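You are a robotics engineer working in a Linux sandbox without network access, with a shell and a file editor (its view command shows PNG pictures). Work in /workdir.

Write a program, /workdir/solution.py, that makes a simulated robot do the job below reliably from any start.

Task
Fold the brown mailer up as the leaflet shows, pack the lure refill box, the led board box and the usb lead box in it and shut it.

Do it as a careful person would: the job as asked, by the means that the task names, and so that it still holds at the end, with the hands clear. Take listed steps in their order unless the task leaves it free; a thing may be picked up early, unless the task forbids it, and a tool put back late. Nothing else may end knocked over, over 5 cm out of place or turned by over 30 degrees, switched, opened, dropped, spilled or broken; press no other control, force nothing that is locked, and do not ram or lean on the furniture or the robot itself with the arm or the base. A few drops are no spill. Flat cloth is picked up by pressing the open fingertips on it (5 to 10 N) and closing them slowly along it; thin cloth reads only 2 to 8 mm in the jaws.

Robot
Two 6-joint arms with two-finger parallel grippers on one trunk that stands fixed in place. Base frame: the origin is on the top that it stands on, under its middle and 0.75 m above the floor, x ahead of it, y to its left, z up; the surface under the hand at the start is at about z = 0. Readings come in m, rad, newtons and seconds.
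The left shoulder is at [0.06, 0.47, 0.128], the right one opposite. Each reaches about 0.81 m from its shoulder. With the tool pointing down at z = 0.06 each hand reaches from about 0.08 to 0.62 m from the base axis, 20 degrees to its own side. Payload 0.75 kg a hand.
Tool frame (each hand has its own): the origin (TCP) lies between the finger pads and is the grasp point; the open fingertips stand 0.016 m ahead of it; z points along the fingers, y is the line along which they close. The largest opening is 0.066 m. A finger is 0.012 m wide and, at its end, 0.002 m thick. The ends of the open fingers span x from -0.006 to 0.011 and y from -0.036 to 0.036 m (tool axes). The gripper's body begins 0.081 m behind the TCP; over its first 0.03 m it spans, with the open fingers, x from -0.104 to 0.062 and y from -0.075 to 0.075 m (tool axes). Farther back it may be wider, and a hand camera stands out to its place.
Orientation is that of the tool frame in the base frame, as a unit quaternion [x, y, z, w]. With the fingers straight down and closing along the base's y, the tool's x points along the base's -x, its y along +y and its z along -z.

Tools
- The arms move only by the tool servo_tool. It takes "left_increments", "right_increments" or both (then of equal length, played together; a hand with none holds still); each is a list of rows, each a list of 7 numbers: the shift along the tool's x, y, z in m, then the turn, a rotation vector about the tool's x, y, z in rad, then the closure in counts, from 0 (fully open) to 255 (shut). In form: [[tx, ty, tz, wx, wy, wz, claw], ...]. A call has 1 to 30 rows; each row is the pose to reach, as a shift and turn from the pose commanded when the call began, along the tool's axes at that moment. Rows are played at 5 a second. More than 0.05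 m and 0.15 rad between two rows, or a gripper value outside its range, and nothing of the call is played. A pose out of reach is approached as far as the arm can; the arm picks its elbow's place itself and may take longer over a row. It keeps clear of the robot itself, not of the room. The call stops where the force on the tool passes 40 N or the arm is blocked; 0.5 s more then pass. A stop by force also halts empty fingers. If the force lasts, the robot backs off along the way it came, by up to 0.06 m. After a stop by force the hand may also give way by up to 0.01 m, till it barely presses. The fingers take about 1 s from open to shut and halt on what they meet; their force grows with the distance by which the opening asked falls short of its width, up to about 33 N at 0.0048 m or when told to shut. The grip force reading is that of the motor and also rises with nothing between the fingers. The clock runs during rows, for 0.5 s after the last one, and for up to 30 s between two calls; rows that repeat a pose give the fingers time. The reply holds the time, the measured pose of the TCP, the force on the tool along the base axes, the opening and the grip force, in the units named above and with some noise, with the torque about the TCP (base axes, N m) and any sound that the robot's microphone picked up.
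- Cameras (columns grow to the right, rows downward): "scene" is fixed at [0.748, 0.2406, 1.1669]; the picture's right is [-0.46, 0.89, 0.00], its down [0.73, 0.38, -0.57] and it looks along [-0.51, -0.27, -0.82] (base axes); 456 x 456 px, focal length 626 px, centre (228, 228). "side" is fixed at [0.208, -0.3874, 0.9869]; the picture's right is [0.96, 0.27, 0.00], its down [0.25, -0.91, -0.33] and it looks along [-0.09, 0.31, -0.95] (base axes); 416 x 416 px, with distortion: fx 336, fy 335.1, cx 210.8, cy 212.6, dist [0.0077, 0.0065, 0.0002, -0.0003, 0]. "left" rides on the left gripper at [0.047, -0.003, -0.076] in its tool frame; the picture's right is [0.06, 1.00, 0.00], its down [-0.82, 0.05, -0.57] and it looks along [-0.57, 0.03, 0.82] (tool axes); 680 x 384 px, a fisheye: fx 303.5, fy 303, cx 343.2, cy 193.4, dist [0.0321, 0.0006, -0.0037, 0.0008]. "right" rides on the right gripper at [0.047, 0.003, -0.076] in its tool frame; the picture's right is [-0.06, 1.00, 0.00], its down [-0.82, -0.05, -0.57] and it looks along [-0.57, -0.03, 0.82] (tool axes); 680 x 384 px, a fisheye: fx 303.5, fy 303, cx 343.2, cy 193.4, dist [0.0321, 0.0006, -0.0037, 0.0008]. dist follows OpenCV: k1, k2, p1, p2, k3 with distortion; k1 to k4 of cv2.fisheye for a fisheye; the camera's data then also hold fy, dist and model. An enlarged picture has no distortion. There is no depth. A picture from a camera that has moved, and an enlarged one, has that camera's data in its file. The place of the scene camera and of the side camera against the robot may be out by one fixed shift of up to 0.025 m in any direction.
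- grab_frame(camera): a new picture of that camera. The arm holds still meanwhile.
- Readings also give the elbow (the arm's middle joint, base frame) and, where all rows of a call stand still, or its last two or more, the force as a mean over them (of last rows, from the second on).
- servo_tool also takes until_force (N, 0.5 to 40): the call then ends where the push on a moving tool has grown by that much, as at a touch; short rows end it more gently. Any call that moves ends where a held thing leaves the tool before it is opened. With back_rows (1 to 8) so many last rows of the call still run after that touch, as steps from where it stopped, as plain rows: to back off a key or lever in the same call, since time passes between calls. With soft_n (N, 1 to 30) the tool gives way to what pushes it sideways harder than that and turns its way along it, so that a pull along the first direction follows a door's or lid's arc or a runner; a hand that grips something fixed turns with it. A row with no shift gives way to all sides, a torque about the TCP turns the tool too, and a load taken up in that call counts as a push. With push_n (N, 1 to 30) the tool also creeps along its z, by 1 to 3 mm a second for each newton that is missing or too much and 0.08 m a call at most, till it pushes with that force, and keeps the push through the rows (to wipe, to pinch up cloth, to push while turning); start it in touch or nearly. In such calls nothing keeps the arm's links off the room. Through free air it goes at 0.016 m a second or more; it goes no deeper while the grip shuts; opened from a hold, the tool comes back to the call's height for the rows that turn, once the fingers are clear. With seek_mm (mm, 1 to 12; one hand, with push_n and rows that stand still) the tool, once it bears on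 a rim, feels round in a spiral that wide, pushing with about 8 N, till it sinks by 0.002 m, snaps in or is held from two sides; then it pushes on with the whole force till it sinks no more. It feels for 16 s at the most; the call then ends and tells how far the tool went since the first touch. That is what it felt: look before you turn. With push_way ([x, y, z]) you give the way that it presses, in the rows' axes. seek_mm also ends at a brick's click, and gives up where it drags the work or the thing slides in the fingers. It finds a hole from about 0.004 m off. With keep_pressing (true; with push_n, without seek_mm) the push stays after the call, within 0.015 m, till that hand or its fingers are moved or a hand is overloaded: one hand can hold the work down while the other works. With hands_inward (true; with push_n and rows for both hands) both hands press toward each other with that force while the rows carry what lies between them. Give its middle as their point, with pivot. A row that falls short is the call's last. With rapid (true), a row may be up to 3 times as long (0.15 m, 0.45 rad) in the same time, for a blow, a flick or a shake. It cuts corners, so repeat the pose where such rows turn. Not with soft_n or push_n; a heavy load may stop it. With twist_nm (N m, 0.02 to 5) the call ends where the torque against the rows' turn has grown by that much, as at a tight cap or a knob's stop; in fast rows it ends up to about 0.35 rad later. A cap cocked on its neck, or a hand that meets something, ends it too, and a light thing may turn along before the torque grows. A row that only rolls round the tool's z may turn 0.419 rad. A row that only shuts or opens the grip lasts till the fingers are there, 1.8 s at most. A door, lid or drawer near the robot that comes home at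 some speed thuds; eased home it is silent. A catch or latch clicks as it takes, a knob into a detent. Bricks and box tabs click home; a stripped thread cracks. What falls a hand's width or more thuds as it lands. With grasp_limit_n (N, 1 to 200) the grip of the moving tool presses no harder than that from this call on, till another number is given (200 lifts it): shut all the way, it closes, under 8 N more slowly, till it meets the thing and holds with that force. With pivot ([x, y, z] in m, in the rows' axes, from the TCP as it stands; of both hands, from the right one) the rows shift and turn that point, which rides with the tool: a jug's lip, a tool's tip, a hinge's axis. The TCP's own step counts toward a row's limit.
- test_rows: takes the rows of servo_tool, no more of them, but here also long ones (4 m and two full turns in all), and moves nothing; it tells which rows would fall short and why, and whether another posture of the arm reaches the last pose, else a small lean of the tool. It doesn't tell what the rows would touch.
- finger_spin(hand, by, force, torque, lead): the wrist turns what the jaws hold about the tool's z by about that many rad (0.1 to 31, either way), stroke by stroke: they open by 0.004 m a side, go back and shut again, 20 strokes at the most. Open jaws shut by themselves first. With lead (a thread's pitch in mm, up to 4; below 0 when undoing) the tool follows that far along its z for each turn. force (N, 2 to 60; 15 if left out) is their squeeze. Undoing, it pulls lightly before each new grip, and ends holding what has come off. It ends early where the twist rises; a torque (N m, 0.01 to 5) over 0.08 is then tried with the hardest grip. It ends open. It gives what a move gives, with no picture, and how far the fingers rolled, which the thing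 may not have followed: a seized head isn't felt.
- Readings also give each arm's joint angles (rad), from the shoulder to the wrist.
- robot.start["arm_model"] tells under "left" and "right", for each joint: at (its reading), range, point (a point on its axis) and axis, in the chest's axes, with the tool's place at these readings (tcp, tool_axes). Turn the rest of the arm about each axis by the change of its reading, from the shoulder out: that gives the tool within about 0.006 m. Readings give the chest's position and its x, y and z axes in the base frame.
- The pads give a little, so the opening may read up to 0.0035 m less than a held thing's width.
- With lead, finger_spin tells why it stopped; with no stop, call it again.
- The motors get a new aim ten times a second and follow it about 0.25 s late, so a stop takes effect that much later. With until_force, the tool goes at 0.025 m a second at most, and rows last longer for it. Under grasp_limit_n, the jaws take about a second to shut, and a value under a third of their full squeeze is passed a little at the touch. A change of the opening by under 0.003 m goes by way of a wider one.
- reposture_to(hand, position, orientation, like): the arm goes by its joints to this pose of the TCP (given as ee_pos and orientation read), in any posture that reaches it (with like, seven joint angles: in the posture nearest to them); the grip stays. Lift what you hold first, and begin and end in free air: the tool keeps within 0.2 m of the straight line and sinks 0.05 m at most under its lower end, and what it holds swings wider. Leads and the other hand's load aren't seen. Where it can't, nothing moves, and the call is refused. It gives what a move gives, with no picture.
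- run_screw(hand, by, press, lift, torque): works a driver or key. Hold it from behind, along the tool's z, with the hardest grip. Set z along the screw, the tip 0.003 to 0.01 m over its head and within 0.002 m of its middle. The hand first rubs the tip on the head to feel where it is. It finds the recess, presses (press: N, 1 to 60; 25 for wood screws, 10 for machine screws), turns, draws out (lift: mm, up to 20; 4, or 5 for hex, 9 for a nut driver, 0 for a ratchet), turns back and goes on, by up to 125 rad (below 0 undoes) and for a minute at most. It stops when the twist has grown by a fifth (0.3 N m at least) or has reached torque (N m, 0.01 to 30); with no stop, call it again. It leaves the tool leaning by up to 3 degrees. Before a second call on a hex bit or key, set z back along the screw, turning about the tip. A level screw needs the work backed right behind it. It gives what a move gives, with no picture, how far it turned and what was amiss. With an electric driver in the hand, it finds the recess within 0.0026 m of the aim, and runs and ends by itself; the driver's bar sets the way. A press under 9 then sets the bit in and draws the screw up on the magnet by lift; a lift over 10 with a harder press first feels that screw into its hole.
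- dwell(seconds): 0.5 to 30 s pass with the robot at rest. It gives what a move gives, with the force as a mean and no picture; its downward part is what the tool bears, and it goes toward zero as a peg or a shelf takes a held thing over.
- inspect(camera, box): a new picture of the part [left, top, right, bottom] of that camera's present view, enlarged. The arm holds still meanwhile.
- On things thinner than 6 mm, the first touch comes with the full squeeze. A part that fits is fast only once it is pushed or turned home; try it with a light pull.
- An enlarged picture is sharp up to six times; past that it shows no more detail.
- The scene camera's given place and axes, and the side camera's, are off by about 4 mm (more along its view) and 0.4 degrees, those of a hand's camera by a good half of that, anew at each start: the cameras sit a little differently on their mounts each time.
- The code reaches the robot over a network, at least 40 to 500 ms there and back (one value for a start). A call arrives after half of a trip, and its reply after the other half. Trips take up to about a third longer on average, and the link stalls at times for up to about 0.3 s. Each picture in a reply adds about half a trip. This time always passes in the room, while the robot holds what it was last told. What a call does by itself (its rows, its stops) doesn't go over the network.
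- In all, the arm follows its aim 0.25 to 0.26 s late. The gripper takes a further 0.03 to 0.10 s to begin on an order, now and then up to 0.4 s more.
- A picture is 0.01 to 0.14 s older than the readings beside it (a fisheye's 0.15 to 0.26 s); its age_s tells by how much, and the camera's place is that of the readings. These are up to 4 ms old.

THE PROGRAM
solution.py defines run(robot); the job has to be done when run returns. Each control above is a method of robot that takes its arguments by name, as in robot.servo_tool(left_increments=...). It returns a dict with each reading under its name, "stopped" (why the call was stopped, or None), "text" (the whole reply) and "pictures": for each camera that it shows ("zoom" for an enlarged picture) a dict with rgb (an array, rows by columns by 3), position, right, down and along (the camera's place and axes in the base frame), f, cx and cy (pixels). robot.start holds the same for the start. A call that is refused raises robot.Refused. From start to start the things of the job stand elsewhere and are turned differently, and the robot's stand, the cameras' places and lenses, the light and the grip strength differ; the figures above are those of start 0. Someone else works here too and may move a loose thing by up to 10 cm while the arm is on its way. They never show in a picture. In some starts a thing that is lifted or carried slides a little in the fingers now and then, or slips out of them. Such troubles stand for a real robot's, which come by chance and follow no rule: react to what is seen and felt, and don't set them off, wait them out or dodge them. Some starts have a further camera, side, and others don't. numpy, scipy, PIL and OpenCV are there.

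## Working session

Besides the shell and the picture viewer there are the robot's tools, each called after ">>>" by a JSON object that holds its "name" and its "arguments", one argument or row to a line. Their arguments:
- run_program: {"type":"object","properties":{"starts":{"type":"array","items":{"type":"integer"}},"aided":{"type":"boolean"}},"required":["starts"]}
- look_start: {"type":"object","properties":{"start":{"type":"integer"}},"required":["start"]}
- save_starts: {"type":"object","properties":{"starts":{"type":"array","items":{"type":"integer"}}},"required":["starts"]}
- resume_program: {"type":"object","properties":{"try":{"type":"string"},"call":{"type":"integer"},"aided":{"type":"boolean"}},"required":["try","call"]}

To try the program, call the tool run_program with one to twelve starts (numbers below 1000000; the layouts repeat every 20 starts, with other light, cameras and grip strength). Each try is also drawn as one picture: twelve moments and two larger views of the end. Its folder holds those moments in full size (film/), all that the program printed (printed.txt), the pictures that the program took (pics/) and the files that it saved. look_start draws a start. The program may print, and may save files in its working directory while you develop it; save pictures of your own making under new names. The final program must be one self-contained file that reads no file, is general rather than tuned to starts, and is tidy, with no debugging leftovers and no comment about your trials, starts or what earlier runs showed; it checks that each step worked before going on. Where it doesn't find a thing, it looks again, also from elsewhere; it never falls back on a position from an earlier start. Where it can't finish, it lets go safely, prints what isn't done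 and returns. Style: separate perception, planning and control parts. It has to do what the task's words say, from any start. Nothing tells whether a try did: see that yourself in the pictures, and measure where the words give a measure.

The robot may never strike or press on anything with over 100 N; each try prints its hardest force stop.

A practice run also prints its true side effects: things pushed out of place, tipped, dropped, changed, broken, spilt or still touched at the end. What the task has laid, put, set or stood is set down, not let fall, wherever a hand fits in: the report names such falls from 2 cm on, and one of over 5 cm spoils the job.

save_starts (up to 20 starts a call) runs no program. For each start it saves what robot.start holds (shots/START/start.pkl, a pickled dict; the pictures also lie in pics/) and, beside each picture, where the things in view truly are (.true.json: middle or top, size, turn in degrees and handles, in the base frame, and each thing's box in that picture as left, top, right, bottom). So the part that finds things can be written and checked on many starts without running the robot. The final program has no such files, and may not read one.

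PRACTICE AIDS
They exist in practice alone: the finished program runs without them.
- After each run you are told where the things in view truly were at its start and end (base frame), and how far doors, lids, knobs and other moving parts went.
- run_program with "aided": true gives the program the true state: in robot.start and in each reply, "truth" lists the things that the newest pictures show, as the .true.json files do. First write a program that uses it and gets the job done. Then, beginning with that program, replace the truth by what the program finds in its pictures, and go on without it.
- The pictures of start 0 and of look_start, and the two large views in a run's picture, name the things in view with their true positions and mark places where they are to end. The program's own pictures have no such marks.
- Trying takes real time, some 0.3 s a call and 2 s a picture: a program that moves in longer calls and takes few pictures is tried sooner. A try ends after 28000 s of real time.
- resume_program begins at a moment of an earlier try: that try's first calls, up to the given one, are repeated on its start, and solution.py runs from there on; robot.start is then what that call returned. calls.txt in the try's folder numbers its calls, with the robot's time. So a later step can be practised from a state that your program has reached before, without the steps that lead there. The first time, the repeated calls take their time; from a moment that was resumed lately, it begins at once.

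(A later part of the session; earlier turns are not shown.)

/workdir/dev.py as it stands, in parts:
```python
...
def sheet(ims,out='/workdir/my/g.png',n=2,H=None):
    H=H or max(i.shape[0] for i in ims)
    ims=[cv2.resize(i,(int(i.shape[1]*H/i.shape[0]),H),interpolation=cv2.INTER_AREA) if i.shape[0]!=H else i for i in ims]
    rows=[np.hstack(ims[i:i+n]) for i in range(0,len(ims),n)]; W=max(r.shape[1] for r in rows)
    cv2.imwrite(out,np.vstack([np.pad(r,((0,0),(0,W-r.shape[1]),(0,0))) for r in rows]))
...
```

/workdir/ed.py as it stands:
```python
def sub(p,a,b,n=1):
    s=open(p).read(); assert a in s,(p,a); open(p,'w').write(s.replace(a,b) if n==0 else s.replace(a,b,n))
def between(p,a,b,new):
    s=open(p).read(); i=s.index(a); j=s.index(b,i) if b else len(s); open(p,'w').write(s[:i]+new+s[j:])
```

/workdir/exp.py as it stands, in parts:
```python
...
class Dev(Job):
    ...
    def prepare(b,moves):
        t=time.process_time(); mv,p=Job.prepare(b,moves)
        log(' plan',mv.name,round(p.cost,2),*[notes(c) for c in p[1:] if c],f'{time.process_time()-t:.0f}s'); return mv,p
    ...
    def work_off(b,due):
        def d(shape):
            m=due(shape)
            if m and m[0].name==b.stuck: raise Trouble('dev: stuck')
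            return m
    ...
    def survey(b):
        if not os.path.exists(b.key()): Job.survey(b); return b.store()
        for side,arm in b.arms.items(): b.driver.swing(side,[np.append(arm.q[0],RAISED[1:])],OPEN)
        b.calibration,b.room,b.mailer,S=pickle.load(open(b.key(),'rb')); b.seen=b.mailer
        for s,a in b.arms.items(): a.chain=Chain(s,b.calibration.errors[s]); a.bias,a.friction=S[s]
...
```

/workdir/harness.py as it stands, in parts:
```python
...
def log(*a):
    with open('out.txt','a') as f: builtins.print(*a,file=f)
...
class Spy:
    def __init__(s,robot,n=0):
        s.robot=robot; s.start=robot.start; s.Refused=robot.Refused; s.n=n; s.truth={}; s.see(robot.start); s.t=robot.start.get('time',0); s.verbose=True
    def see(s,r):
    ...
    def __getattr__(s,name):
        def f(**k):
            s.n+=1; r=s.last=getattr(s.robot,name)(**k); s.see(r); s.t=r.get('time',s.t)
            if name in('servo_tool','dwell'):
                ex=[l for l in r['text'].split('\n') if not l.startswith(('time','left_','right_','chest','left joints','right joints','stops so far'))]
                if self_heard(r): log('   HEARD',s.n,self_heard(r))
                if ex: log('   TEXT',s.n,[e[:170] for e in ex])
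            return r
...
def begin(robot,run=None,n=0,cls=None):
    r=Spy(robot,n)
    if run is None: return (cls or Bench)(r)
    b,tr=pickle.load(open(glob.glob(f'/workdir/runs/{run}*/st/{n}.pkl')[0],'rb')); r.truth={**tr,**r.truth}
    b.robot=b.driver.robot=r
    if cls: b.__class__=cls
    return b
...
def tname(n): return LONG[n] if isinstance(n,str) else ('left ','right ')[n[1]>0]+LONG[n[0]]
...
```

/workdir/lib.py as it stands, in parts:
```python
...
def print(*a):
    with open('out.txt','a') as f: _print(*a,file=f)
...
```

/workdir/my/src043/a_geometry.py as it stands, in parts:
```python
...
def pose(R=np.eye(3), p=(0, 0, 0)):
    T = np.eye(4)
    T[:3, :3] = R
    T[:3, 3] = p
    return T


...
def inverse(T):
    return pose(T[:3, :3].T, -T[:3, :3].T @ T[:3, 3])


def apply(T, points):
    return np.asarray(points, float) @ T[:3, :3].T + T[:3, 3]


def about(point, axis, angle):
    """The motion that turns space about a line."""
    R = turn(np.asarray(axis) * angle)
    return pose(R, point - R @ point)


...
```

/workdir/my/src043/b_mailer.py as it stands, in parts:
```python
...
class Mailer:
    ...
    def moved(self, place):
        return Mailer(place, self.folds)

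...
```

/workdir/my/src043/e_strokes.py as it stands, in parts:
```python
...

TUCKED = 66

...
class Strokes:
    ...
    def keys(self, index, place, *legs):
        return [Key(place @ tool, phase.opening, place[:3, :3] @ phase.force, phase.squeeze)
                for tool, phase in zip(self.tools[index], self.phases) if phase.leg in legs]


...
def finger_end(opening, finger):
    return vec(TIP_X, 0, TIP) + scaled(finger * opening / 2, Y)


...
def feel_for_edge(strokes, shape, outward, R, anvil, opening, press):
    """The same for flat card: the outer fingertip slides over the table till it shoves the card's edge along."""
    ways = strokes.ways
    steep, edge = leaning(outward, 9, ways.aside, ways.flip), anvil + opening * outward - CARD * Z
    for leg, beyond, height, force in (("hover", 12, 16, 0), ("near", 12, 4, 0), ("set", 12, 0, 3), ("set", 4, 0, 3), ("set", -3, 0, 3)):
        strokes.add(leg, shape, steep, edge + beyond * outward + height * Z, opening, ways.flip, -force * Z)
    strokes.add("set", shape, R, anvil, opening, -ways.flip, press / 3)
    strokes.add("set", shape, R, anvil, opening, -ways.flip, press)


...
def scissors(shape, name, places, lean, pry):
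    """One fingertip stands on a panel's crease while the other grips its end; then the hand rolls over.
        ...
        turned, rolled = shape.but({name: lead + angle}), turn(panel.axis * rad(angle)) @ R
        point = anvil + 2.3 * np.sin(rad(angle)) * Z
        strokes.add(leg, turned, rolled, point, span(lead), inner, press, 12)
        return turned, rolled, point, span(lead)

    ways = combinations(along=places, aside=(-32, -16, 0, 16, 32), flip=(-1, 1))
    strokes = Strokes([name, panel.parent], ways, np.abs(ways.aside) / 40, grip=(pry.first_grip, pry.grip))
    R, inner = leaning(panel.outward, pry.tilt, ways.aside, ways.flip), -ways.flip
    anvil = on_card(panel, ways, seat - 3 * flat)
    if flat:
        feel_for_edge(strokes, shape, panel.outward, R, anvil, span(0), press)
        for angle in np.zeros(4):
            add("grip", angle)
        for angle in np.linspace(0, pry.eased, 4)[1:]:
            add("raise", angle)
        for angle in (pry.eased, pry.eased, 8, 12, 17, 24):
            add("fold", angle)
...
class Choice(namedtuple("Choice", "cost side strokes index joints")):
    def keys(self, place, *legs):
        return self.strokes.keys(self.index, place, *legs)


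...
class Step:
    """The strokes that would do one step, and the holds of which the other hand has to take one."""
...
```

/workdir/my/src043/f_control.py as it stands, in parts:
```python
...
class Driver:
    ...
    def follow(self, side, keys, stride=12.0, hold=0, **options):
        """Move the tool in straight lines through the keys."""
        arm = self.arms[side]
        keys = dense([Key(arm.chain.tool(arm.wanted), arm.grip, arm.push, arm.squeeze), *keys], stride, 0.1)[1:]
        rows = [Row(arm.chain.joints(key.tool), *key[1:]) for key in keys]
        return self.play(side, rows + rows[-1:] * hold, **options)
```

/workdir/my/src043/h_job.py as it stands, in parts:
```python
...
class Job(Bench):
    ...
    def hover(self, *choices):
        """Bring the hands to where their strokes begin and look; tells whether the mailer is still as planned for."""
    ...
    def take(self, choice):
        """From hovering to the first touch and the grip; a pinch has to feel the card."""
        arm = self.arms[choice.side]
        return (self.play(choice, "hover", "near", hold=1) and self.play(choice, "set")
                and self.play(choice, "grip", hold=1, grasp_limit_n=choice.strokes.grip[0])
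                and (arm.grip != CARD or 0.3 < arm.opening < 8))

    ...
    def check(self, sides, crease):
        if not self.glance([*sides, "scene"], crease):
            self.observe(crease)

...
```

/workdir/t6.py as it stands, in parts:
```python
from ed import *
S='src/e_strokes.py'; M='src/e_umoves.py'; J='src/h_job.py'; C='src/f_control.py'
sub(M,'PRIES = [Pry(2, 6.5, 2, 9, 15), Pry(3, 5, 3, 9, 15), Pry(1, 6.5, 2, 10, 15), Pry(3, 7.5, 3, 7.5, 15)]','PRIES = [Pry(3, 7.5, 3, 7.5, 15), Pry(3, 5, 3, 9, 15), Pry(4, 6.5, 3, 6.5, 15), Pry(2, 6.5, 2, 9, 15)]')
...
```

```bash
cd /workdir && W=230 ./lg 042 8 "call 210" | head -32; sed -n '940,944p' runs/043_start8/calls.txt | cut -c1-300; ls runs/043_start8/pics | sed -n '1,3p'; ls runs/043_start8/pics | grep "^94[0-9]"; python3 -c "
import dev,cv2
dev.sheet([cv2.imread(f) for f in ['runs/043_start8/f939.png','runs/043_start8/f943.png','runs/042_start8/f237.png','runs/042_start8/f241.png']],n=4,H=450)"
```

```text
== FW=72 BW=86 LFE=97 LBE=91 RFE=100 RBE=101 call 210 t=491 cpu=30 | BW=84 FW=73 LBE=92 LFE=99 RBE=101 RFE=99 | [299, 24, 2] -70 t0
 slide L:alo=-40,asi=0,fli=-1 [298.5  16.1 -70. ] -> [318.5  56.1 100. ] 18
  [214] glance sh0.91 mv [-2.1 -1.8 -0.2]
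[216] grip l tip [ 40.8 -68.8  39.6] err [-0.8  0.9 -2.8] F [-7.  1.  0.] op 1.8
  [221] glance sh0.85 mv [-0.7 -2.2  0.4] FW~1
 plan ('roll', ('inner', -1)) 0.36 R:alo=-12,asi=0,fli=-1 L:alo=-60,asi=-12,fli=-1 6s
  [225] glance sh0.80 mv [ 1.9  0.6 -0. ]
[227] grip l tip [ 62.4 -69.7  42.3] err [ 0.7 -0.3  0.1] F [ 3.  3. -0.] op 2.2
[228] rock l tip [ 68.7 -69.5  62.1] err [ 1.3 -0.1 -7. ] F [-4. -4. -1.] op 2.2
[230] down l tip [ 63.2 -69.7  41. ] err [ 1.4 -0.3 -1.2] F [-1. -5. 19.] op 2.2
    snap 231 | BW=81 FW=71 LBE=92 LFE=99 LIW=8 LOW=14 LWT=9 RBE=101 RFE=99 | [321, 63, 2] 101 t0
[232] raise r tip [-107.3  -17.1   81. ] err [ 0.7 -3.2  4.1] F [-4.  4.  2.] op 54.4
    snap 233 | BW=81 FW=71 LBE=100 LFE=99 LIW=6 LOW=92 LWT=8 RBE=101 RFE=99 | [320, 63, 2] 101 t0
[234] lead l tip [ 63.5 -55.4  43.2] err [ 1.7  1.  -0.9] F [-6. -4.  7.] op 2.1
    snap 235 | BW=81? FW=90 LBE=93 LFE=105 LIW=7 LOW=91 LWT=9 RBE=101 RFE=99 | [320, 64, 2] 101 t0
[236] fold r tip [-78.  -18.9  57.4] err [-0.2 -5.1  8.4] F [-5.  4.  3.] op 40.4
    snap 237 | BW=82 FW=90 LBE=94 LFE=103 LIW=18 LOW=91 LWT=74 RBE=101 RFE=99 | [320, 64, 2] 101 t0
[240] finish r tip [-85.1 -17.4  31.5] err [ 4.5 -3.3  9. ] F [ 7. -5.  6.] op 8.2
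    snap 241 | BW=82 FW=82 LBE=90 LFE=90 LIW=110 LOW=90 LWT=70 RBE=101 RFE=98 | [319, 70, 3] 101 t1
  [245] NO sh0.77 mv [3.3 0.5 0.1] BAD LWT=79/69 LIW=100/109 LFE~16 LWT~30 LIW~27
  [249] seen sh0.86 mv [5.1 1.3 0. ] LFE~15 LIW~6
== FW=83 BW=83 LFE=91 LBE=89 LOW=90 LWT=59 LIW=115 RFE=99 RBE=101 call 249 t=582 cpu=38 | BW=82? FW=82? LBE=90? LFE=90? LIW=109? LOW=90? LWT=69? RBE=101? RFE=98? | [319, 69, 2] 101 t0
 plan ('roll', ('inner', 1)) 1.83 L:alo=0,asi=30,fli=1 R:alo=30,asi=36,fli=1 0s
  [253] glance sh0.76 mv [-2.8  1.   0.2] BAD LWT=60/69
[255] grip r tip [-30.5 -61.2  46.8] err [0.9 0.1 3.5] F [-4.  6. -0.] op 2.4
[256] rock r tip [-36.5 -62.   57.1] err [ 2.4 -0.7 -0.7] F [ 3. -6.  1.] op 2.4
[258] down r tip [-32.2 -69.5  44.8] err [-0.7 -0.6  3.2] F [-3.  6. 11.] op 2.4
    snap 259 | BW=82 FW=73 LBE=88 LFE=87 LIW=62 LOW=52 LWT=44 RBE=101 RFE=98 RIW=9 ROW=15 RWT=9 | [318, 66, 2] 101 t0
[260] raise l tip [111.5  -3.1  73.2] err [ 1.5 -1.5 -3.6] F [4. 3. 1.] op 54.7
    snap 261 | BW=82? FW=72 LBE=88 LFE=87 LIW=62 LOW=52 LWT=44 RBE=104 RFE=98 RIW=4 ROW=92 RWT=6 | [318, 66, 2] 101 t0
[262] lead r tip [-38.  -60.1  45. ] err [-6.6 -3.7  1.6] F [ 0. -7. 10.] op 5.9
    snap 263 | BW=82? FW=72 LBE=88? LFE=87 LIW=62 LOW=48 LWT=49 RBE=106 RFE=98 RIW=5 ROW=92 RWT=6 | [309, 66, 2] 94 t0
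940 1828.2 s servo_tool
941 1834.2 s servo_tool
942 1837.6 s servo_tool
943 1838.0 s inspect
944 1842.1 s servo_tool
000_left.json
000_left.png
000_right.json
940_right.json
940_right.png
941_left.json
941_left.png
946_zoom.json
946_zoom.png
948_zoom.json
948_zoom.png
```

View /workdir/my/g.png

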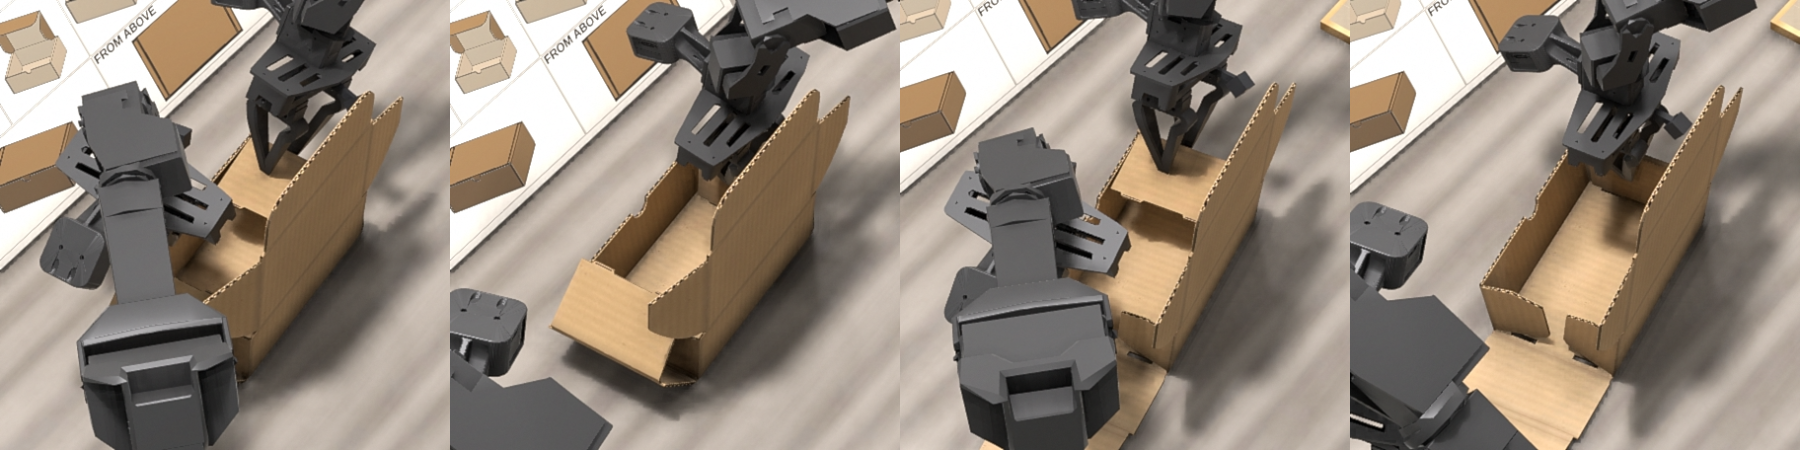

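```bash
cd /workdir && python3 - <<'E'
from ed import *
# hard budget so that a run can never eat the clock
sub('harness.py','''            s.n+=1; r=s.last=''','''            if s.t>s.until or time.time()>s.real: raise KeyError('dev: budget used up')
            s.n+=1; r=s.last=''')
sub('harness.py','''s.verbose=True''','''s.verbose=True; s.until=s.t+1500; s.real=time.time()+3600''')
sub('exp.py','''if m and m[0].name==b.stuck''','''if any(x.name==b.stuck for x in m)''')
E
cat > solution.py <<'E'
import sys; sys.path.insert(0,'/workdir')
from exp import *
def look(b,c,name,tag):
    b.robot.grab_frame(camera=c.side); t=b.robot.truth; a=b.arms[c.side]; f=c.strokes.ways.flip[c.index]
    T=inverse(b.mailer.place)@a.tool; o=PANELS[name].outward; h=PANELS[name].hinge
    A,B=(apply(T,finger_end(a.opening,s*f))-h for s in(-1,1)); w=t[tname(name)]
    log(f"   {tag:8s} wall {w['now']:5.1f}{'?'*(w['n']!=b.robot.n)} op {a.opening:.1f} A {A@o:5.1f} {A[2]+1.5:4.1f} B {B@o:5.1f} {B[2]+1.5:4.1f} F",(b.mailer.place[:3,:3].T@a.force).round(0),'g',b.robot.last.get(c.side+'_gripper_force'))
def trial(b,name,places,tilt,G1,G2,P,angles,first=2):
    log('TRIAL',name,tilt,G1,G2,P,angles)
    pan=PANELS[name]
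    mv,(_,c,_)=b.prepare([Move((name,),name,lambda sh:Step(scissors(sh,name,places,52,Pry(tilt,G1,3,G2,P))))])
    if not b.hover(c): return
    b.take(c); look(b,c,name,'grip')
    k=c.keys(b.mailer.place,'grip')[0]; f=c.strokes.ways.flip[c.index]
    piv=apply(k.tool,finger_end(k.opening,-f)); ax=b.mailer.place[:3,:3]@pan.axis
    key=lambda a:k._replace(tool=pose(p=2.3*np.sin(rad(a))*Z)@about(piv,ax,rad(a))@k.tool)
    if first:
        b.driver.follow(c.side,[key(first)],9,hold=0); look(b,c,name,f'{first}')
    for a in angles:
        b.driver.follow(c.side,[key(a)],9,hold=0,grasp_limit_n=G2); look(b,c,name,f'{a}')
    b.driver.follow(c.side,[key(0)._replace(opening=OPEN,squeeze=0,force=k.force/3),key(0)._replace(tool=pose(p=20*Z)@k.tool,opening=OPEN,squeeze=0,force=NO_FORCE)],9)
    b.check([c.side],name)
@guarded
def run(robot):
    b=begin(robot,cls=Dev); b.loud=set(); b.survey(); b.robot.until=300
    F=(-62,-30,30,62)
    for tilt,G1,G2,P,an,first in [(3,7.5,7.5,15,(5,8,11,11),2),(3,6,12,15,(2,5,8,11,11),2),(3,6,17,15,(2,5,8,11,11),2),(5,4,12,20,(4,7,10,13,13),4),
        (1,10,10,20,(3,6,9,12,12),0),(1,14,14,22,(3,6,9,12,12),0),(3,7.5,7.5,15,(12,12,12),0),(3,6,12,15,(12,12,12),2)]:
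        trial(b,'front',F,tilt,G1,G2,P,an,first)
E
```

```text
(no output)
```

>>> {"name": "run_program", "arguments": {
  "starts": [8,4],
  "aided": true
}}

```text
start 8: the program ran to its end; ended at 90 s after 64 calls; force stops 0; side effects: none; picture: runs/044_start8/film.png
truly, at the start (base frame, m): brown mailer middle [0.206, -0.016, 0.002], turned -109.0 degrees; lure refill box middle [0.133, -0.321, 0.02], turned -94.0 degrees; brown mailer inside top [0.21, -0.018, 0.003], turned -109.0 degrees; led board box middle [0.221, -0.322, 0.02], turned -91.0 degrees; usb lead box middle [0.309, -0.322, 0.021], turned -87.0 degrees; spares board middle [0.221, -0.322, 0.006], turned -91.0 degrees; brown mailer right lid wing middle [0.338, -0.172, 0.002], turned to 0.0 degrees (shut 90.0, open 0.0); brown mailer right back ear middle [0.251, -0.153, 0.002], turned to 0.0 degrees (shut 90.0, open 0.0); brown mailer right inner wall middle [0.143, -0.2, 0.002], turned to 0.0 degrees (shut 90.0, open 0.0); brown mailer left inner wall middle [0.269, 0.167, 0.002], turned to 0.0 degrees (shut 90.0, open 0.0); brown mailer right wall top middle [0.154, -0.168, 0.002], turned to 0.0 degrees (shut 90.0, open 0.0); brown mailer right outer wall middle [0.166, -0.135, 0.002], turned to -0.0 degrees (shut 90.0, open 0.0); brown mailer left wall top middle [0.258, 0.135, 0.002], turned to 0.0 degrees (shut 90.0, open 0.0); brown mailer lid middle [0.371, -0.073, 0.002], turned to -0.0 degrees (shut 90.0, open 0.0); brown mailer tuck flap middle [0.449, -0.099, 0.002], turned to -0.0 degrees (shut 90.0, open 0.0); brown mailer back wall middle [0.29, -0.045, 0.002], turned to -0.0 degrees (shut 90.0, open 0.0)
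truly, at the end (base frame, m): brown mailer middle [0.233, -0.028, 0.002], turned -109.0 degrees; lure refill box middle [0.133, -0.321, 0.02], turned -94.0 degrees; brown mailer inside top [0.237, -0.03, 0.003], turned -109.0 degrees; led board box middle [0.221, -0.322, 0.02], turned -91.0 degrees; usb lead box middle [0.309, -0.323, 0.021], turned -87.0 degrees; brown mailer left front ear middle [0.189, 0.109, 0.002], turned to 0.2 degrees (shut 90.0, open 0.0); brown mailer front wall middle [0.15, 0.0, 0.002], turned to 0.1 degrees (shut 90.0, open 0.0); brown mailer left outer wall middle [0.274, 0.09, 0.002], turned to 0.0 degrees (shut 90.0, open 0.0); brown mailer left wall top middle [0.285, 0.123, 0.002], turned to -0.0 degrees (shut 90.0, open 0.0); brown mailer left inner wall middle [0.296, 0.155, 0.002], turned to -0.0 degrees (shut 90.0, open 0.0); brown mailer right front ear middle [0.114, -0.109, 0.002], turned to 0.0 degrees (shut 90.0, open 0.0); brown mailer left back ear middle [0.353, 0.053, 0.002], turned to 0.0 degrees (shut 90.0, open 0.0); brown mailer back wall middle [0.317, -0.057, 0.002], turned to -0.0 degrees (shut 90.0, open 0.0); brown mailer right outer wall middle [0.193, -0.146, 0.002], turned to 0.0 degrees (shut 90.0, open 0.0); brown mailer right wall top middle [0.182, -0.179, 0.002], turned to 0.0 degrees (shut 90.0, open 0.0); brown mailer right back ear middle [0.278, -0.165, 0.002], turned to 0.2 degrees (shut 90.0, open 0.0)
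truly, parts that move: brown mailer right lid wing turns from 90 (shut) to 0 (open) degrees: 0 at the start, 0 to 0 on the way, 0 at the end; brown mailer right back ear turns from 90 (shut) to 0 (open) degrees: 0 at the start, 0 to 0.2 on the way, 0.2 at the end; brown mailer right inner wall turns from 90 (shut) to 0 (open) degrees: 0 at the start, 0 to 0 on the way, 0 at the end; brown mailer left inner wall turns from 90 (shut) to 0 (open) degrees: 0 at the start, 0 to 0 on the way, -0 at the end; brown mailer right wall top turns from 90 (shut) to 0 (open) degrees: 0 at the start, -0.1 to 0 on the way, 0 at the end; brown mailer right outer wall turns from 90 (shut) to 0 (open) degrees: -0 at the start, -0 to 0.3 on the way, 0 at the end; brown mailer left wall top turns from 90 (shut) to 0 (open) degrees: 0 at the start, 0 to 0 on the way, -0 at the end; brown mailer lid turns from 90 (shut) to 0 (open) degrees: -0 at the start, -0 to -0 on the way, -0 at the end

start 4: the program ran to its end; ended at 85 s after 64 calls; force stops 0; side effects: none; picture: runs/044_start4/film.png
truly, at the start (base frame, m): brown mailer middle [0.269, -0.15, 0.002], turned 112.0 degrees; lure refill box middle [0.355, 0.206, 0.02], turned 37.0 degrees; brown mailer inside top [0.265, -0.152, 0.003], turned 112.0 degrees; led board box middle [0.298, 0.272, 0.02], turned 40.0 degrees; usb lead box middle [0.241, 0.339, 0.021], turned 44.0 degrees; brown mailer front wall middle [0.35, -0.117, 0.002], turned to 0.0 degrees (shut 90.0, open 0.0); brown mailer right front ear middle [0.305, -0.011, 0.002], turned to -0.0 degrees (shut 90.0, open 0.0); brown mailer right outer wall middle [0.221, -0.035, 0.002], turned to -0.0 degrees (shut 90.0, open 0.0); brown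 mailer right wall top middle [0.208, -0.002, 0.002], turned to 0.0 degrees (shut 90.0, open 0.0); brown mailer left front ear middle [0.392, -0.224, 0.002], turned to -0.0 degrees (shut 90.0, open 0.0); brown mailer right inner wall middle [0.195, 0.029, 0.002], turned to 0.0 degrees (shut 90.0, open 0.0); brown mailer right back ear middle [0.145, -0.077, 0.002], turned to 0.0 degrees (shut 90.0, open 0.0); brown mailer back wall middle [0.187, -0.184, 0.002], turned to -0.0 degrees (shut 90.0, open 0.0); brown mailer left outer wall middle [0.316, -0.266, 0.002], turned to -0.0 degrees (shut 90.0, open 0.0); brown mailer left wall top middle [0.329, -0.298, 0.002], turned to 0.0 degrees (shut 90.0, open 0.0); spares board middle [0.298, 0.272, 0.006], turned 40.0 degrees
truly, at the end (base frame, m): brown mailer middle [0.237, -0.163, 0.002], turned 112.0 degrees; lure refill box middle [0.355, 0.206, 0.02], turned 37.0 degrees; brown mailer inside top [0.233, -0.165, 0.003], turned 112.0 degrees; led board box middle [0.298, 0.272, 0.02], turned 40.0 degrees; usb lead box middle [0.241, 0.339, 0.021], turned 44.0 degrees; brown mailer right front ear middle [0.274, -0.024, 0.002], turned to 0.2 degrees (shut 90.0, open 0.0); brown mailer front wall middle [0.318, -0.13, 0.002], turned to 0.0 degrees (shut 90.0, open 0.0); brown mailer right outer wall middle [0.19, -0.048, 0.002], turned to 0.0 degrees (shut 90.0, open 0.0); brown mailer right wall top middle [0.177, -0.015, 0.002], turned to -0.0 degrees (shut 90.0, open 0.0); brown mailer right inner wall middle [0.164, 0.016, 0.002], turned to -0.0 degrees (shut 90.0, open 0.0); brown mailer left front ear middle [0.361, -0.237, 0.002], turned to 0.2 degrees (shut 90.0, open 0.0); brown mailer right back ear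 middle [0.113, -0.09, 0.002], turned to 0.2 degrees (shut 90.0, open 0.0); brown mailer back wall middle [0.155, -0.197, 0.002], turned to -0.0 degrees (shut 90.0, open 0.0); brown mailer left outer wall middle [0.284, -0.279, 0.002], turned to 0.1 degrees (shut 90.0, open 0.0); brown mailer left wall top middle [0.297, -0.311, 0.002], turned to -0.0 degrees (shut 90.0, open 0.0); brown mailer left back ear middle [0.2, -0.303, 0.002], turned to 0.3 degrees (shut 90.0, open 0.0)
truly, parts that move: brown mailer front wall turns from 90 (shut) to 0 (open) degrees: 0 at the start, 0 to 10 on the way, 0 at the end; brown mailer right front ear turns from 90 (shut) to 0 (open) degrees: -0 at the start, -0 to 0.2 on the way, 0.2 at the end; brown mailer right outer wall turns from 90 (shut) to 0 (open) degrees: -0 at the start, -0 to 0.1 on the way, 0 at the end; brown mailer right wall top turns from 90 (shut) to 0 (open) degrees: 0 at the start, 0 to 0 on the way, -0 at the end; brown mailer left front ear turns from 90 (shut) to 0 (open) degrees: -0 at the start, -0 to 0.2 on the way, 0.2 at the end; brown mailer right inner wall turns from 90 (shut) to 0 (open) degrees: 0 at the start, 0 to 0 on the way, -0 at the end; brown mailer right back ear turns from 90 (shut) to 0 (open) degrees: 0 at the start, 0 to 0.2 on the way, 0.2 at the end; brown mailer back wall turns from 90 (shut) to 0 (open) degrees: -0 at the start, -0 to -0 on the way, -0 at the end
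```

```bash
cd /workdir; for s in 8 4; do grep -v "glance sh\|plan" runs/044_start$s/out.txt | cut -c1-120; done
```

```text
TRIAL front 3 7.5 7.5 15 (5, 8, 11, 11)
   grip     wall   0.0 op 65.0 A   4.0  1.8 B  68.9 -0.8 F [-10.  -8.  23.] g None
   2        wall   0.1 op 59.2 A   0.8  2.1 B  60.0  0.7 F [-8. -6. 11.] g None
   5        wall   0.0 op 56.0 A   0.6  2.1 B  56.6  3.4 F [-8. -5. 13.] g None
   8        wall   0.0 op 53.4 A  -0.2  2.2 B  53.1  6.0 F [-7. -3. 14.] g None
   11       wall   0.0 op 53.2 A   0.0  2.1 B  52.8  8.6 F [-8. -4. 13.] g None
   11       wall   0.0 op 53.2 A  -0.1  2.2 B  52.6  8.8 F [-7. -4. 13.] g None
TRIAL front 3 6 12 15 (2, 5, 8, 11, 11)
   grip     wall   0.0 op 60.9 A   5.0  1.9 B  65.9 -0.8 F [-7. -7. 23.] g None
   2        wall   0.9 op 59.0 A   1.1  2.2 B  60.1  0.6 F [-6. -5. 12.] g None
   2        wall   1.0 op 58.8 A   0.8  2.2 B  59.6  0.7 F [-5. -5. 11.] g None
   5        wall   3.8 op 58.8 A   0.7  2.1 B  59.5  3.5 F [-5. -5. 14.] g None
   8        wall   6.4 op 58.8 A   0.6  2.4 B  59.2  6.4 F [-8. -5. 12.] g None
   11       wall   9.2 op 58.8 A   0.2  2.8 B  58.5  9.8 F [-8. -6. 12.] g None
   11       wall   9.2 op 58.8 A  -0.0  2.8 B  58.3  9.9 F [-5. -5. 10.] g None
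TRIAL front 3 6 17 15 (2, 5, 8, 11, 11)
   grip     wall   0.1 op 63.1 A   3.6  2.1 B  66.6 -0.6 F [-13.  -8.  20.] g None
   2        wall   0.3 op 60.2 A   1.3  2.0 B  61.5  0.4 F [-8. -5. 11.] g None
   2        wall   0.5 op 57.6 A   1.1  2.3 B  58.7  1.0 F [-5. -5. 11.] g None
   5        wall   3.3 op 57.4 A   0.8  2.4 B  58.2  3.8 F [-9. -5. 12.] g None
   8        wall   5.8 op 57.4 A   0.8  2.5 B  58.1  6.4 F [-3. -5. 13.] g None
   11       wall   0.0 op 54.5 A   0.2  2.2 B  54.3  8.7 F [-8. -3. 12.] g None
   11       wall   0.0 op 53.4 A  -3.4  2.5 B  49.6  8.8 F [-3. -3.  7.] g None
TRIAL front 5 4 12 20 (4, 7, 10, 13, 13)
Traceback (most recent call last):
  File "/workdir/exp.py", line 85, in run
    try: f(robot)
         ~^^^^^^^
  File "solution.py", line 29, in run
    trial(b,'front',F,tilt,G1,G2,P,an,first)
    ~~~~~^^^^^^^^^^^^^^^^^^^^^^^^^^^^^^^^^^^
  File "solution.py", line 11, in trial
    mv,(_,c,_)=b.prepare([Move((name,),name,lambda sh:Step(scissors(sh,name,places,52,Pry(tilt,G1,3,G2,P))))])
               ~~~~~~~~~^^^^^^^^^^^^^^^^^^^^^^^^^^^^^^^^^^^^^^^^^^^^^^^^^^^^^^^^^^^^^^^^^^^^^^^^^^^^^^^^^^^^^^
  File "/workdir/exp.py", line 32, in prepare
    t=time.process_time(); mv,p=Job.prepare(b,moves)
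                                ~~~~~~~~~~~^^^^^^^^^
  File "/workdir/src/h_job.py", line 36, in prepare
    raise Trouble(f"the arms cannot get at the mailer to {' '.join(map(str, moves[0].name))}")
dev.Trouble: the arms cannot get at the mailer to front

TRIAL front 3 7.5 7.5 15 (5, 8, 11, 11)
   grip     wall   0.0 op 64.5 A  -6.2  2.1 B  58.2 -0.7 F [ 1. -4. 24.] g None
   2        wall   1.7 op 63.8 A  -6.8  2.5 B  57.0  1.6 F [ 5. -9. 11.] g None
   5        wall   4.4 op 63.7 A  -8.4  2.2 B  55.2  4.3 F [  5. -11.  10.] g None
   8        wall   6.9 op 63.5 A  -9.0  2.4 B  54.3  7.1 F [ 6. -9. 12.] g None
   11       wall   9.9 op 63.3 A  -9.8  2.7 B  53.1 10.5 F [ 4. -8. 10.] g None
   11       wall  10.0 op 63.2 A  -9.9  2.6 B  52.8 10.6 F [ 5. -9. 10.] g None
TRIAL front 3 6 12 15 (2, 5, 8, 11, 11)
   grip     wall   0.0 op 64.8 A  -6.4  2.4 B  58.4 -0.4 F [ 1. -3. 21.] g None
   2        wall   1.3 op 64.4 A  -7.7  2.5 B  56.7  1.1 F [ 5. -9. 10.] g None
   2        wall   1.4 op 64.3 A  -7.8  2.5 B  56.5  1.3 F [ 5. -9. 10.] g None
   5        wall   4.6 op 62.7 A  -8.0  2.5 B  54.6  4.7 F [ 5. -9. 10.] g None
   8        wall   6.8 op 59.9 A  -7.1  2.4 B  52.6  7.3 F [ 5. -9. 11.] g None
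   11       wall   9.2 op 59.7 A  -7.8  2.6 B  51.5  9.7 F [ 4. -8. 10.] g None
   11       wall   9.3 op 59.7 A  -7.8  2.7 B  51.4 10.1 F [ 4. -8. 10.] g None
TRIAL front 3 6 17 15 (2, 5, 8, 11, 11)
   grip     wall   0.1 op 64.5 A  -5.7  2.1 B  58.7 -0.5 F [ 2. -6. 25.] g None
   2        wall   1.6 op 64.0 A  -7.7  2.4 B  56.3  1.4 F [  6. -10.  11.] g None
   2        wall   1.3 op 58.0 A  -5.8  2.3 B  52.2  1.3 F [ 3. -7.  9.] g None
   5        wall   3.7 op 57.9 A  -6.0  2.3 B  51.9  3.7 F [ 4. -8. 11.] g None
   8        wall   6.3 op 57.9 A  -6.8  2.7 B  50.9  6.6 F [ 5. -9. 10.] g None
   11       wall   9.1 op 57.8 A  -7.5  3.0 B  49.9 10.2 F [ 4. -8. 10.] g None
   11       wall   9.1 op 57.7 A  -7.6  3.0 B  49.6 10.2 F [ 4. -8. 10.] g None
TRIAL front 5 4 12 20 (4, 7, 10, 13, 13)
Traceback (most recent call last):
  File "/workdir/exp.py", line 85, in run
    try: f(robot)
         ~^^^^^^^
  File "solution.py", line 29, in run
    trial(b,'front',F,tilt,G1,G2,P,an,first)
    ~~~~~^^^^^^^^^^^^^^^^^^^^^^^^^^^^^^^^^^^
  File "solution.py", line 11, in trial
    mv,(_,c,_)=b.prepare([Move((name,),name,lambda sh:Step(scissors(sh,name,places,52,Pry(tilt,G1,3,G2,P))))])
               ~~~~~~~~~^^^^^^^^^^^^^^^^^^^^^^^^^^^^^^^^^^^^^^^^^^^^^^^^^^^^^^^^^^^^^^^^^^^^^^^^^^^^^^^^^^^^^^
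  File "/workdir/exp.py", line 32, in prepare
    t=time.process_time(); mv,p=Job.prepare(b,moves)
                                ~~~~~~~~~~~^^^^^^^^^
  File "/workdir/src/h_job.py", line 36, in prepare
    raise Trouble(f"the arms cannot get at the mailer to {' '.join(map(str, moves[0].name))}")
dev.Trouble: the arms cannot get at the mailer to front
```

```bash
cd /workdir && python3 - <<'E'
from ed import *
sub('src/e_strokes.py','''("set", 4, 0, 3), ("set", -3, 0, 3)):''','''("set", 0, 0, 3), ("set", -SHOVE, 0, 3)):''')
sub('src/e_strokes.py','''anvil + opening * outward - CARD * Z''','''anvil + (opening + SHOVE) * outward - CARD * Z''')
sub('src/e_strokes.py','''seat - 3 * flat''','''seat - SHOVE * flat''')
sub('src/e_strokes.py','''TUCKED = 66''','''TUCKED, SHOVE = 66, 14''')
sub('harness.py','''            if name in('servo_tool','dwell'):''','''            if name in('servo_tool','dwell'):
                s.moved=r''')
sub('solution.py',"b.robot.last.get(c.side+'_gripper_force')","b.robot.moved.get(c.side+'_gripper_force')")
between('solution.py','    for tilt,G1,G2,P,an,first in',None,'''    for tilt,G1,G2,P,an,first in [(3,4,4,15,(4,6,8,10,12),2),(3,6,6,15,(7,9,11,13),2),(3,7.5,12,15,(5,10,13),2),(3,7.5,12,23,(5,10,13),2),
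        (3,7.5,20,23,(5,10,13),2),(3,7.5,9,23,(8,11,14,17,20,26),2)]:
        trial(b,'front',F,tilt,G1,G2,P,an,first)
    trial(b,('wing',-1),(-190,190),3,7.5,9,18,(8,14,20,30),2)
''')
E
sed -n '/def feel_for_edge/,/^def on_card/p' src/e_strokes.py; python3 -c "
from dev import *
print(PANELS['wing',-1].axis,PANELS['wing',-1].hinge)"
```

```text
def feel_for_edge(strokes, shape, outward, R, anvil, opening, press):
    """The same for flat card: the outer fingertip slides over the table till it shoves the card's edge along."""
    ways = strokes.ways
    steep, edge = leaning(outward, 9, ways.aside, ways.flip), anvil + (opening + SHOVE) * outward - CARD * Z
    for leg, beyond, height, force in (("hover", 12, 16, 0), ("near", 12, 4, 0), ("set", 12, 0, 3), ("set", 0, 0, 3), ("set", -SHOVE, 0, 3)):
        strokes.add(leg, shape, steep, edge + beyond * outward + height * Z, opening, ways.flip, -force * Z)
    strokes.add("set", shape, R, anvil, opening, -ways.flip, press / 3)
    strokes.add("set", shape, R, anvil, opening, -ways.flip, press)


def on_card(panel, ways, reach):
[ 0.  1. -0.] [-82.    0.    1.5]
```

```bash
cd /workdir && sed -i 's/(-190,190)/(185,)/' solution.py
```

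```text
(no output)
```

>>> {"name": "run_program", "arguments": {
  "starts": [8,4],
  "aided": true
}}

```text
start 8: the program ran to its end; ended at 221 s after 146 calls; force stops 0; side effects: none; picture: runs/045_start8/film.png
truly, at the start (base frame, m): brown mailer middle [0.206, -0.016, 0.002], turned -109.0 degrees; lure refill box middle [0.133, -0.321, 0.02], turned -94.0 degrees; brown mailer inside top [0.21, -0.018, 0.003], turned -109.0 degrees; led board box middle [0.221, -0.322, 0.02], turned -91.0 degrees; usb lead box middle [0.309, -0.322, 0.021], turned -87.0 degrees; spares board middle [0.221, -0.322, 0.006], turned -91.0 degrees; brown mailer right lid wing middle [0.338, -0.172, 0.002], turned to 0.0 degrees (shut 90.0, open 0.0); brown mailer right back ear middle [0.251, -0.153, 0.002], turned to 0.0 degrees (shut 90.0, open 0.0); brown mailer right inner wall middle [0.143, -0.2, 0.002], turned to 0.0 degrees (shut 90.0, open 0.0); brown mailer left inner wall middle [0.269, 0.167, 0.002], turned to 0.0 degrees (shut 90.0, open 0.0); brown mailer right wall top middle [0.154, -0.168, 0.002], turned to 0.0 degrees (shut 90.0, open 0.0); brown mailer right outer wall middle [0.166, -0.135, 0.002], turned to -0.0 degrees (shut 90.0, open 0.0); brown mailer left wall top middle [0.258, 0.135, 0.002], turned to 0.0 degrees (shut 90.0, open 0.0); brown mailer lid middle [0.371, -0.073, 0.002], turned to -0.0 degrees (shut 90.0, open 0.0); brown mailer tuck flap middle [0.449, -0.099, 0.002], turned to -0.0 degrees (shut 90.0, open 0.0); brown mailer back wall middle [0.29, -0.045, 0.002], turned to -0.0 degrees (shut 90.0, open 0.0)
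truly, at the end (base frame, m): brown mailer middle [0.236, 0.136, 0.002], turned -117.0 degrees; lure refill box middle [0.141, -0.335, 0.02], turned -98.0 degrees; brown mailer inside top [0.239, 0.134, 0.003], turned -117.0 degrees; led board box middle [0.228, -0.342, 0.02], turned -94.0 degrees; usb lead box middle [0.316, -0.347, 0.021], turned -90.0 degrees; brown mailer left lid wing middle [0.439, 0.148, 0.007], turned to 14.1 degrees (shut 90.0, open 0.0); brown mailer left back ear middle [0.365, 0.198, 0.002], turned to 0.3 degrees (shut 90.0, open 0.0); brown mailer lid middle [0.39, 0.056, 0.002], turned to 0.0 degrees (shut 90.0, open 0.0); brown mailer tuck flap middle [0.464, 0.018, 0.002], turned to 0.2 degrees (shut 90.0, open 0.0); brown mailer back wall middle [0.314, 0.096, 0.002], turned to -0.1 degrees (shut 90.0, open 0.0); brown mailer left outer wall middle [0.293, 0.247, 0.002], turned to 0.0 degrees (shut 90.0, open 0.0); brown mailer left wall top middle [0.309, 0.278, 0.002], turned to 0.1 degrees (shut 90.0, open 0.0); brown mailer left inner wall middle [0.325, 0.308, 0.002], turned to 0.0 degrees (shut 90.0, open 0.0); brown mailer right lid wing middle [0.342, -0.038, 0.002], turned to 0.1 degrees (shut 90.0, open 0.0); brown mailer right back ear middle [0.259, -0.006, 0.002], turned to 0.5 degrees (shut 90.0, open 0.0); brown mailer left front ear middle [0.212, 0.278, 0.006], turned to 0.2 degrees (shut 90.0, open 0.0)
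truly, parts that move: brown mailer right lid wing turns from 90 (shut) to 0 (open) degrees: 0 at the start, 0 to 0.1 on the way, 0.1 at the end; brown mailer right back ear turns from 90 (shut) to 0 (open) degrees: 0 at the start, 0 to 0.5 on the way, 0.5 at the end; brown mailer right inner wall turns from 90 (shut) to 0 (open) degrees: 0 at the start, -0.1 to 0.2 on the way, 0.2 at the end; brown mailer left inner wall turns from 90 (shut) to 0 (open) degrees: 0 at the start, 0 to 0 on the way, 0 at the end; brown mailer right wall top turns from 90 (shut) to 0 (open) degrees: 0 at the start, 0 to 0.2 on the way, 0.2 at the end; brown mailer right outer wall turns from 90 (shut) to 0 (open) degrees: -0 at the start, -0 to 0.4 on the way, -0 at the end; brown mailer left wall top turns from 90 (shut) to 0 (open) degrees: 0 at the start, 0 to 0.1 on the way, 0.1 at the end; brown mailer lid turns from 90 (shut) to 0 (open) degrees: -0 at the start, -0 to -0 on the way, 0 at the end

start 4: the program ran to its end; ended at 202 s after 144 calls; force stops 1, the hardest at 44 N; side effects: none; picture: runs/045_start4/film.png
truly, at the start (base frame, m): brown mailer middle [0.269, -0.15, 0.002], turned 112.0 degrees; lure refill box middle [0.355, 0.206, 0.02], turned 37.0 degrees; brown mailer inside top [0.265, -0.152, 0.003], turned 112.0 degrees; led board box middle [0.298, 0.272, 0.02], turned 40.0 degrees; usb lead box middle [0.241, 0.339, 0.021], turned 44.0 degrees; brown mailer front wall middle [0.35, -0.117, 0.002], turned to 0.0 degrees (shut 90.0, open 0.0); brown mailer right front ear middle [0.305, -0.011, 0.002], turned to -0.0 degrees (shut 90.0, open 0.0); brown mailer right outer wall middle [0.221, -0.035, 0.002], turned to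 -0.0 degrees (shut 90.0, open 0.0); brown mailer right wall top middle [0.208, -0.002, 0.002], turned to 0.0 degrees (shut 90.0, open 0.0); brown mailer left front ear middle [0.392, -0.224, 0.002], turned to -0.0 degrees (shut 90.0, open 0.0); brown mailer right inner wall middle [0.195, 0.029, 0.002], turned to 0.0 degrees (shut 90.0, open 0.0); brown mailer right back ear middle [0.145, -0.077, 0.002], turned to 0.0 degrees (shut 90.0, open 0.0); brown mailer back wall middle [0.187, -0.184, 0.002], turned to -0.0 degrees (shut 90.0, open 0.0); brown mailer left outer wall middle [0.316, -0.266, 0.002], turned to -0.0 degrees (shut 90.0, open 0.0); brown mailer left wall top middle [0.329, -0.298, 0.002], turned to 0.0 degrees (shut 90.0, open 0.0); spares board middle [0.298, 0.272, 0.006], turned 40.0 degrees
truly, at the end (base frame, m): brown mailer middle [0.3, -0.107, 0.002], turned 110.0 degrees; lure refill box middle [0.355, 0.206, 0.02], turned 37.0 degrees; brown mailer inside top [0.296, -0.109, 0.003], turned 110.0 degrees; led board box middle [0.298, 0.272, 0.02], turned 40.0 degrees; usb lead box middle [0.241, 0.339, 0.021], turned 44.0 degrees; brown mailer left lid wing middle [0.171, -0.265, 0.005], turned to 8.5 degrees (shut 90.0, open 0.0); brown mailer left back ear middle [0.257, -0.245, 0.002], turned to 0.5 degrees (shut 90.0, open 0.0); brown mailer lid middle [0.136, -0.167, 0.002], turned to 0.0 degrees (shut 90.0, open 0.0); brown mailer tuck flap middle [0.058, -0.195, 0.002], turned to 0.2 degrees (shut 90.0, open 0.0); brown mailer back wall middle [0.217, -0.137, 0.002], turned to -0.0 degrees (shut 90.0, open 0.0); brown mailer left outer wall middle [0.342, -0.225, 0.002], turned to 0.0 degrees (shut 90.0, open 0.0); brown mailer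 left wall top middle [0.354, -0.258, 0.002], turned to -0.0 degrees (shut 90.0, open 0.0); brown mailer left inner wall middle [0.366, -0.29, 0.002], turned to -0.0 degrees (shut 90.0, open 0.0); brown mailer right lid wing middle [0.1, -0.068, 0.002], turned to 0.3 degrees (shut 90.0, open 0.0); brown mailer right back ear middle [0.179, -0.029, 0.002], turned to 0.4 degrees (shut 90.0, open 0.0); brown mailer left front ear middle [0.42, -0.186, 0.004], turned to 0.5 degrees (shut 90.0, open 0.0)
truly, parts that move: brown mailer front wall turns from 90 (shut) to 0 (open) degrees: 0 at the start, 0 to 19.4 on the way, 4.5 at the end; brown mailer right front ear turns from 90 (shut) to 0 (open) degrees: -0 at the start, -0 to 0.3 on the way, 0.3 at the end; brown mailer right outer wall turns from 90 (shut) to 0 (open) degrees: -0 at the start, -0 to 0.8 on the way, 0 at the end; brown mailer right wall top turns from 90 (shut) to 0 (open) degrees: 0 at the start, -0.1 to 0 on the way, 0 at the end; brown mailer left front ear turns from 90 (shut) to 0 (open) degrees: -0 at the start, -0 to 0.5 on the way, 0.5 at the end; brown mailer right inner wall turns from 90 (shut) to 0 (open) degrees: 0 at the start, -0.1 to 0 on the way, 0 at the end; brown mailer right back ear turns from 90 (shut) to 0 (open) degrees: 0 at the start, 0 to 0.4 on the way, 0.4 at the end; brown mailer back wall turns from 90 (shut) to 0 (open) degrees: -0 at the start, -0 to -0 on the way, -0 at the end
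```

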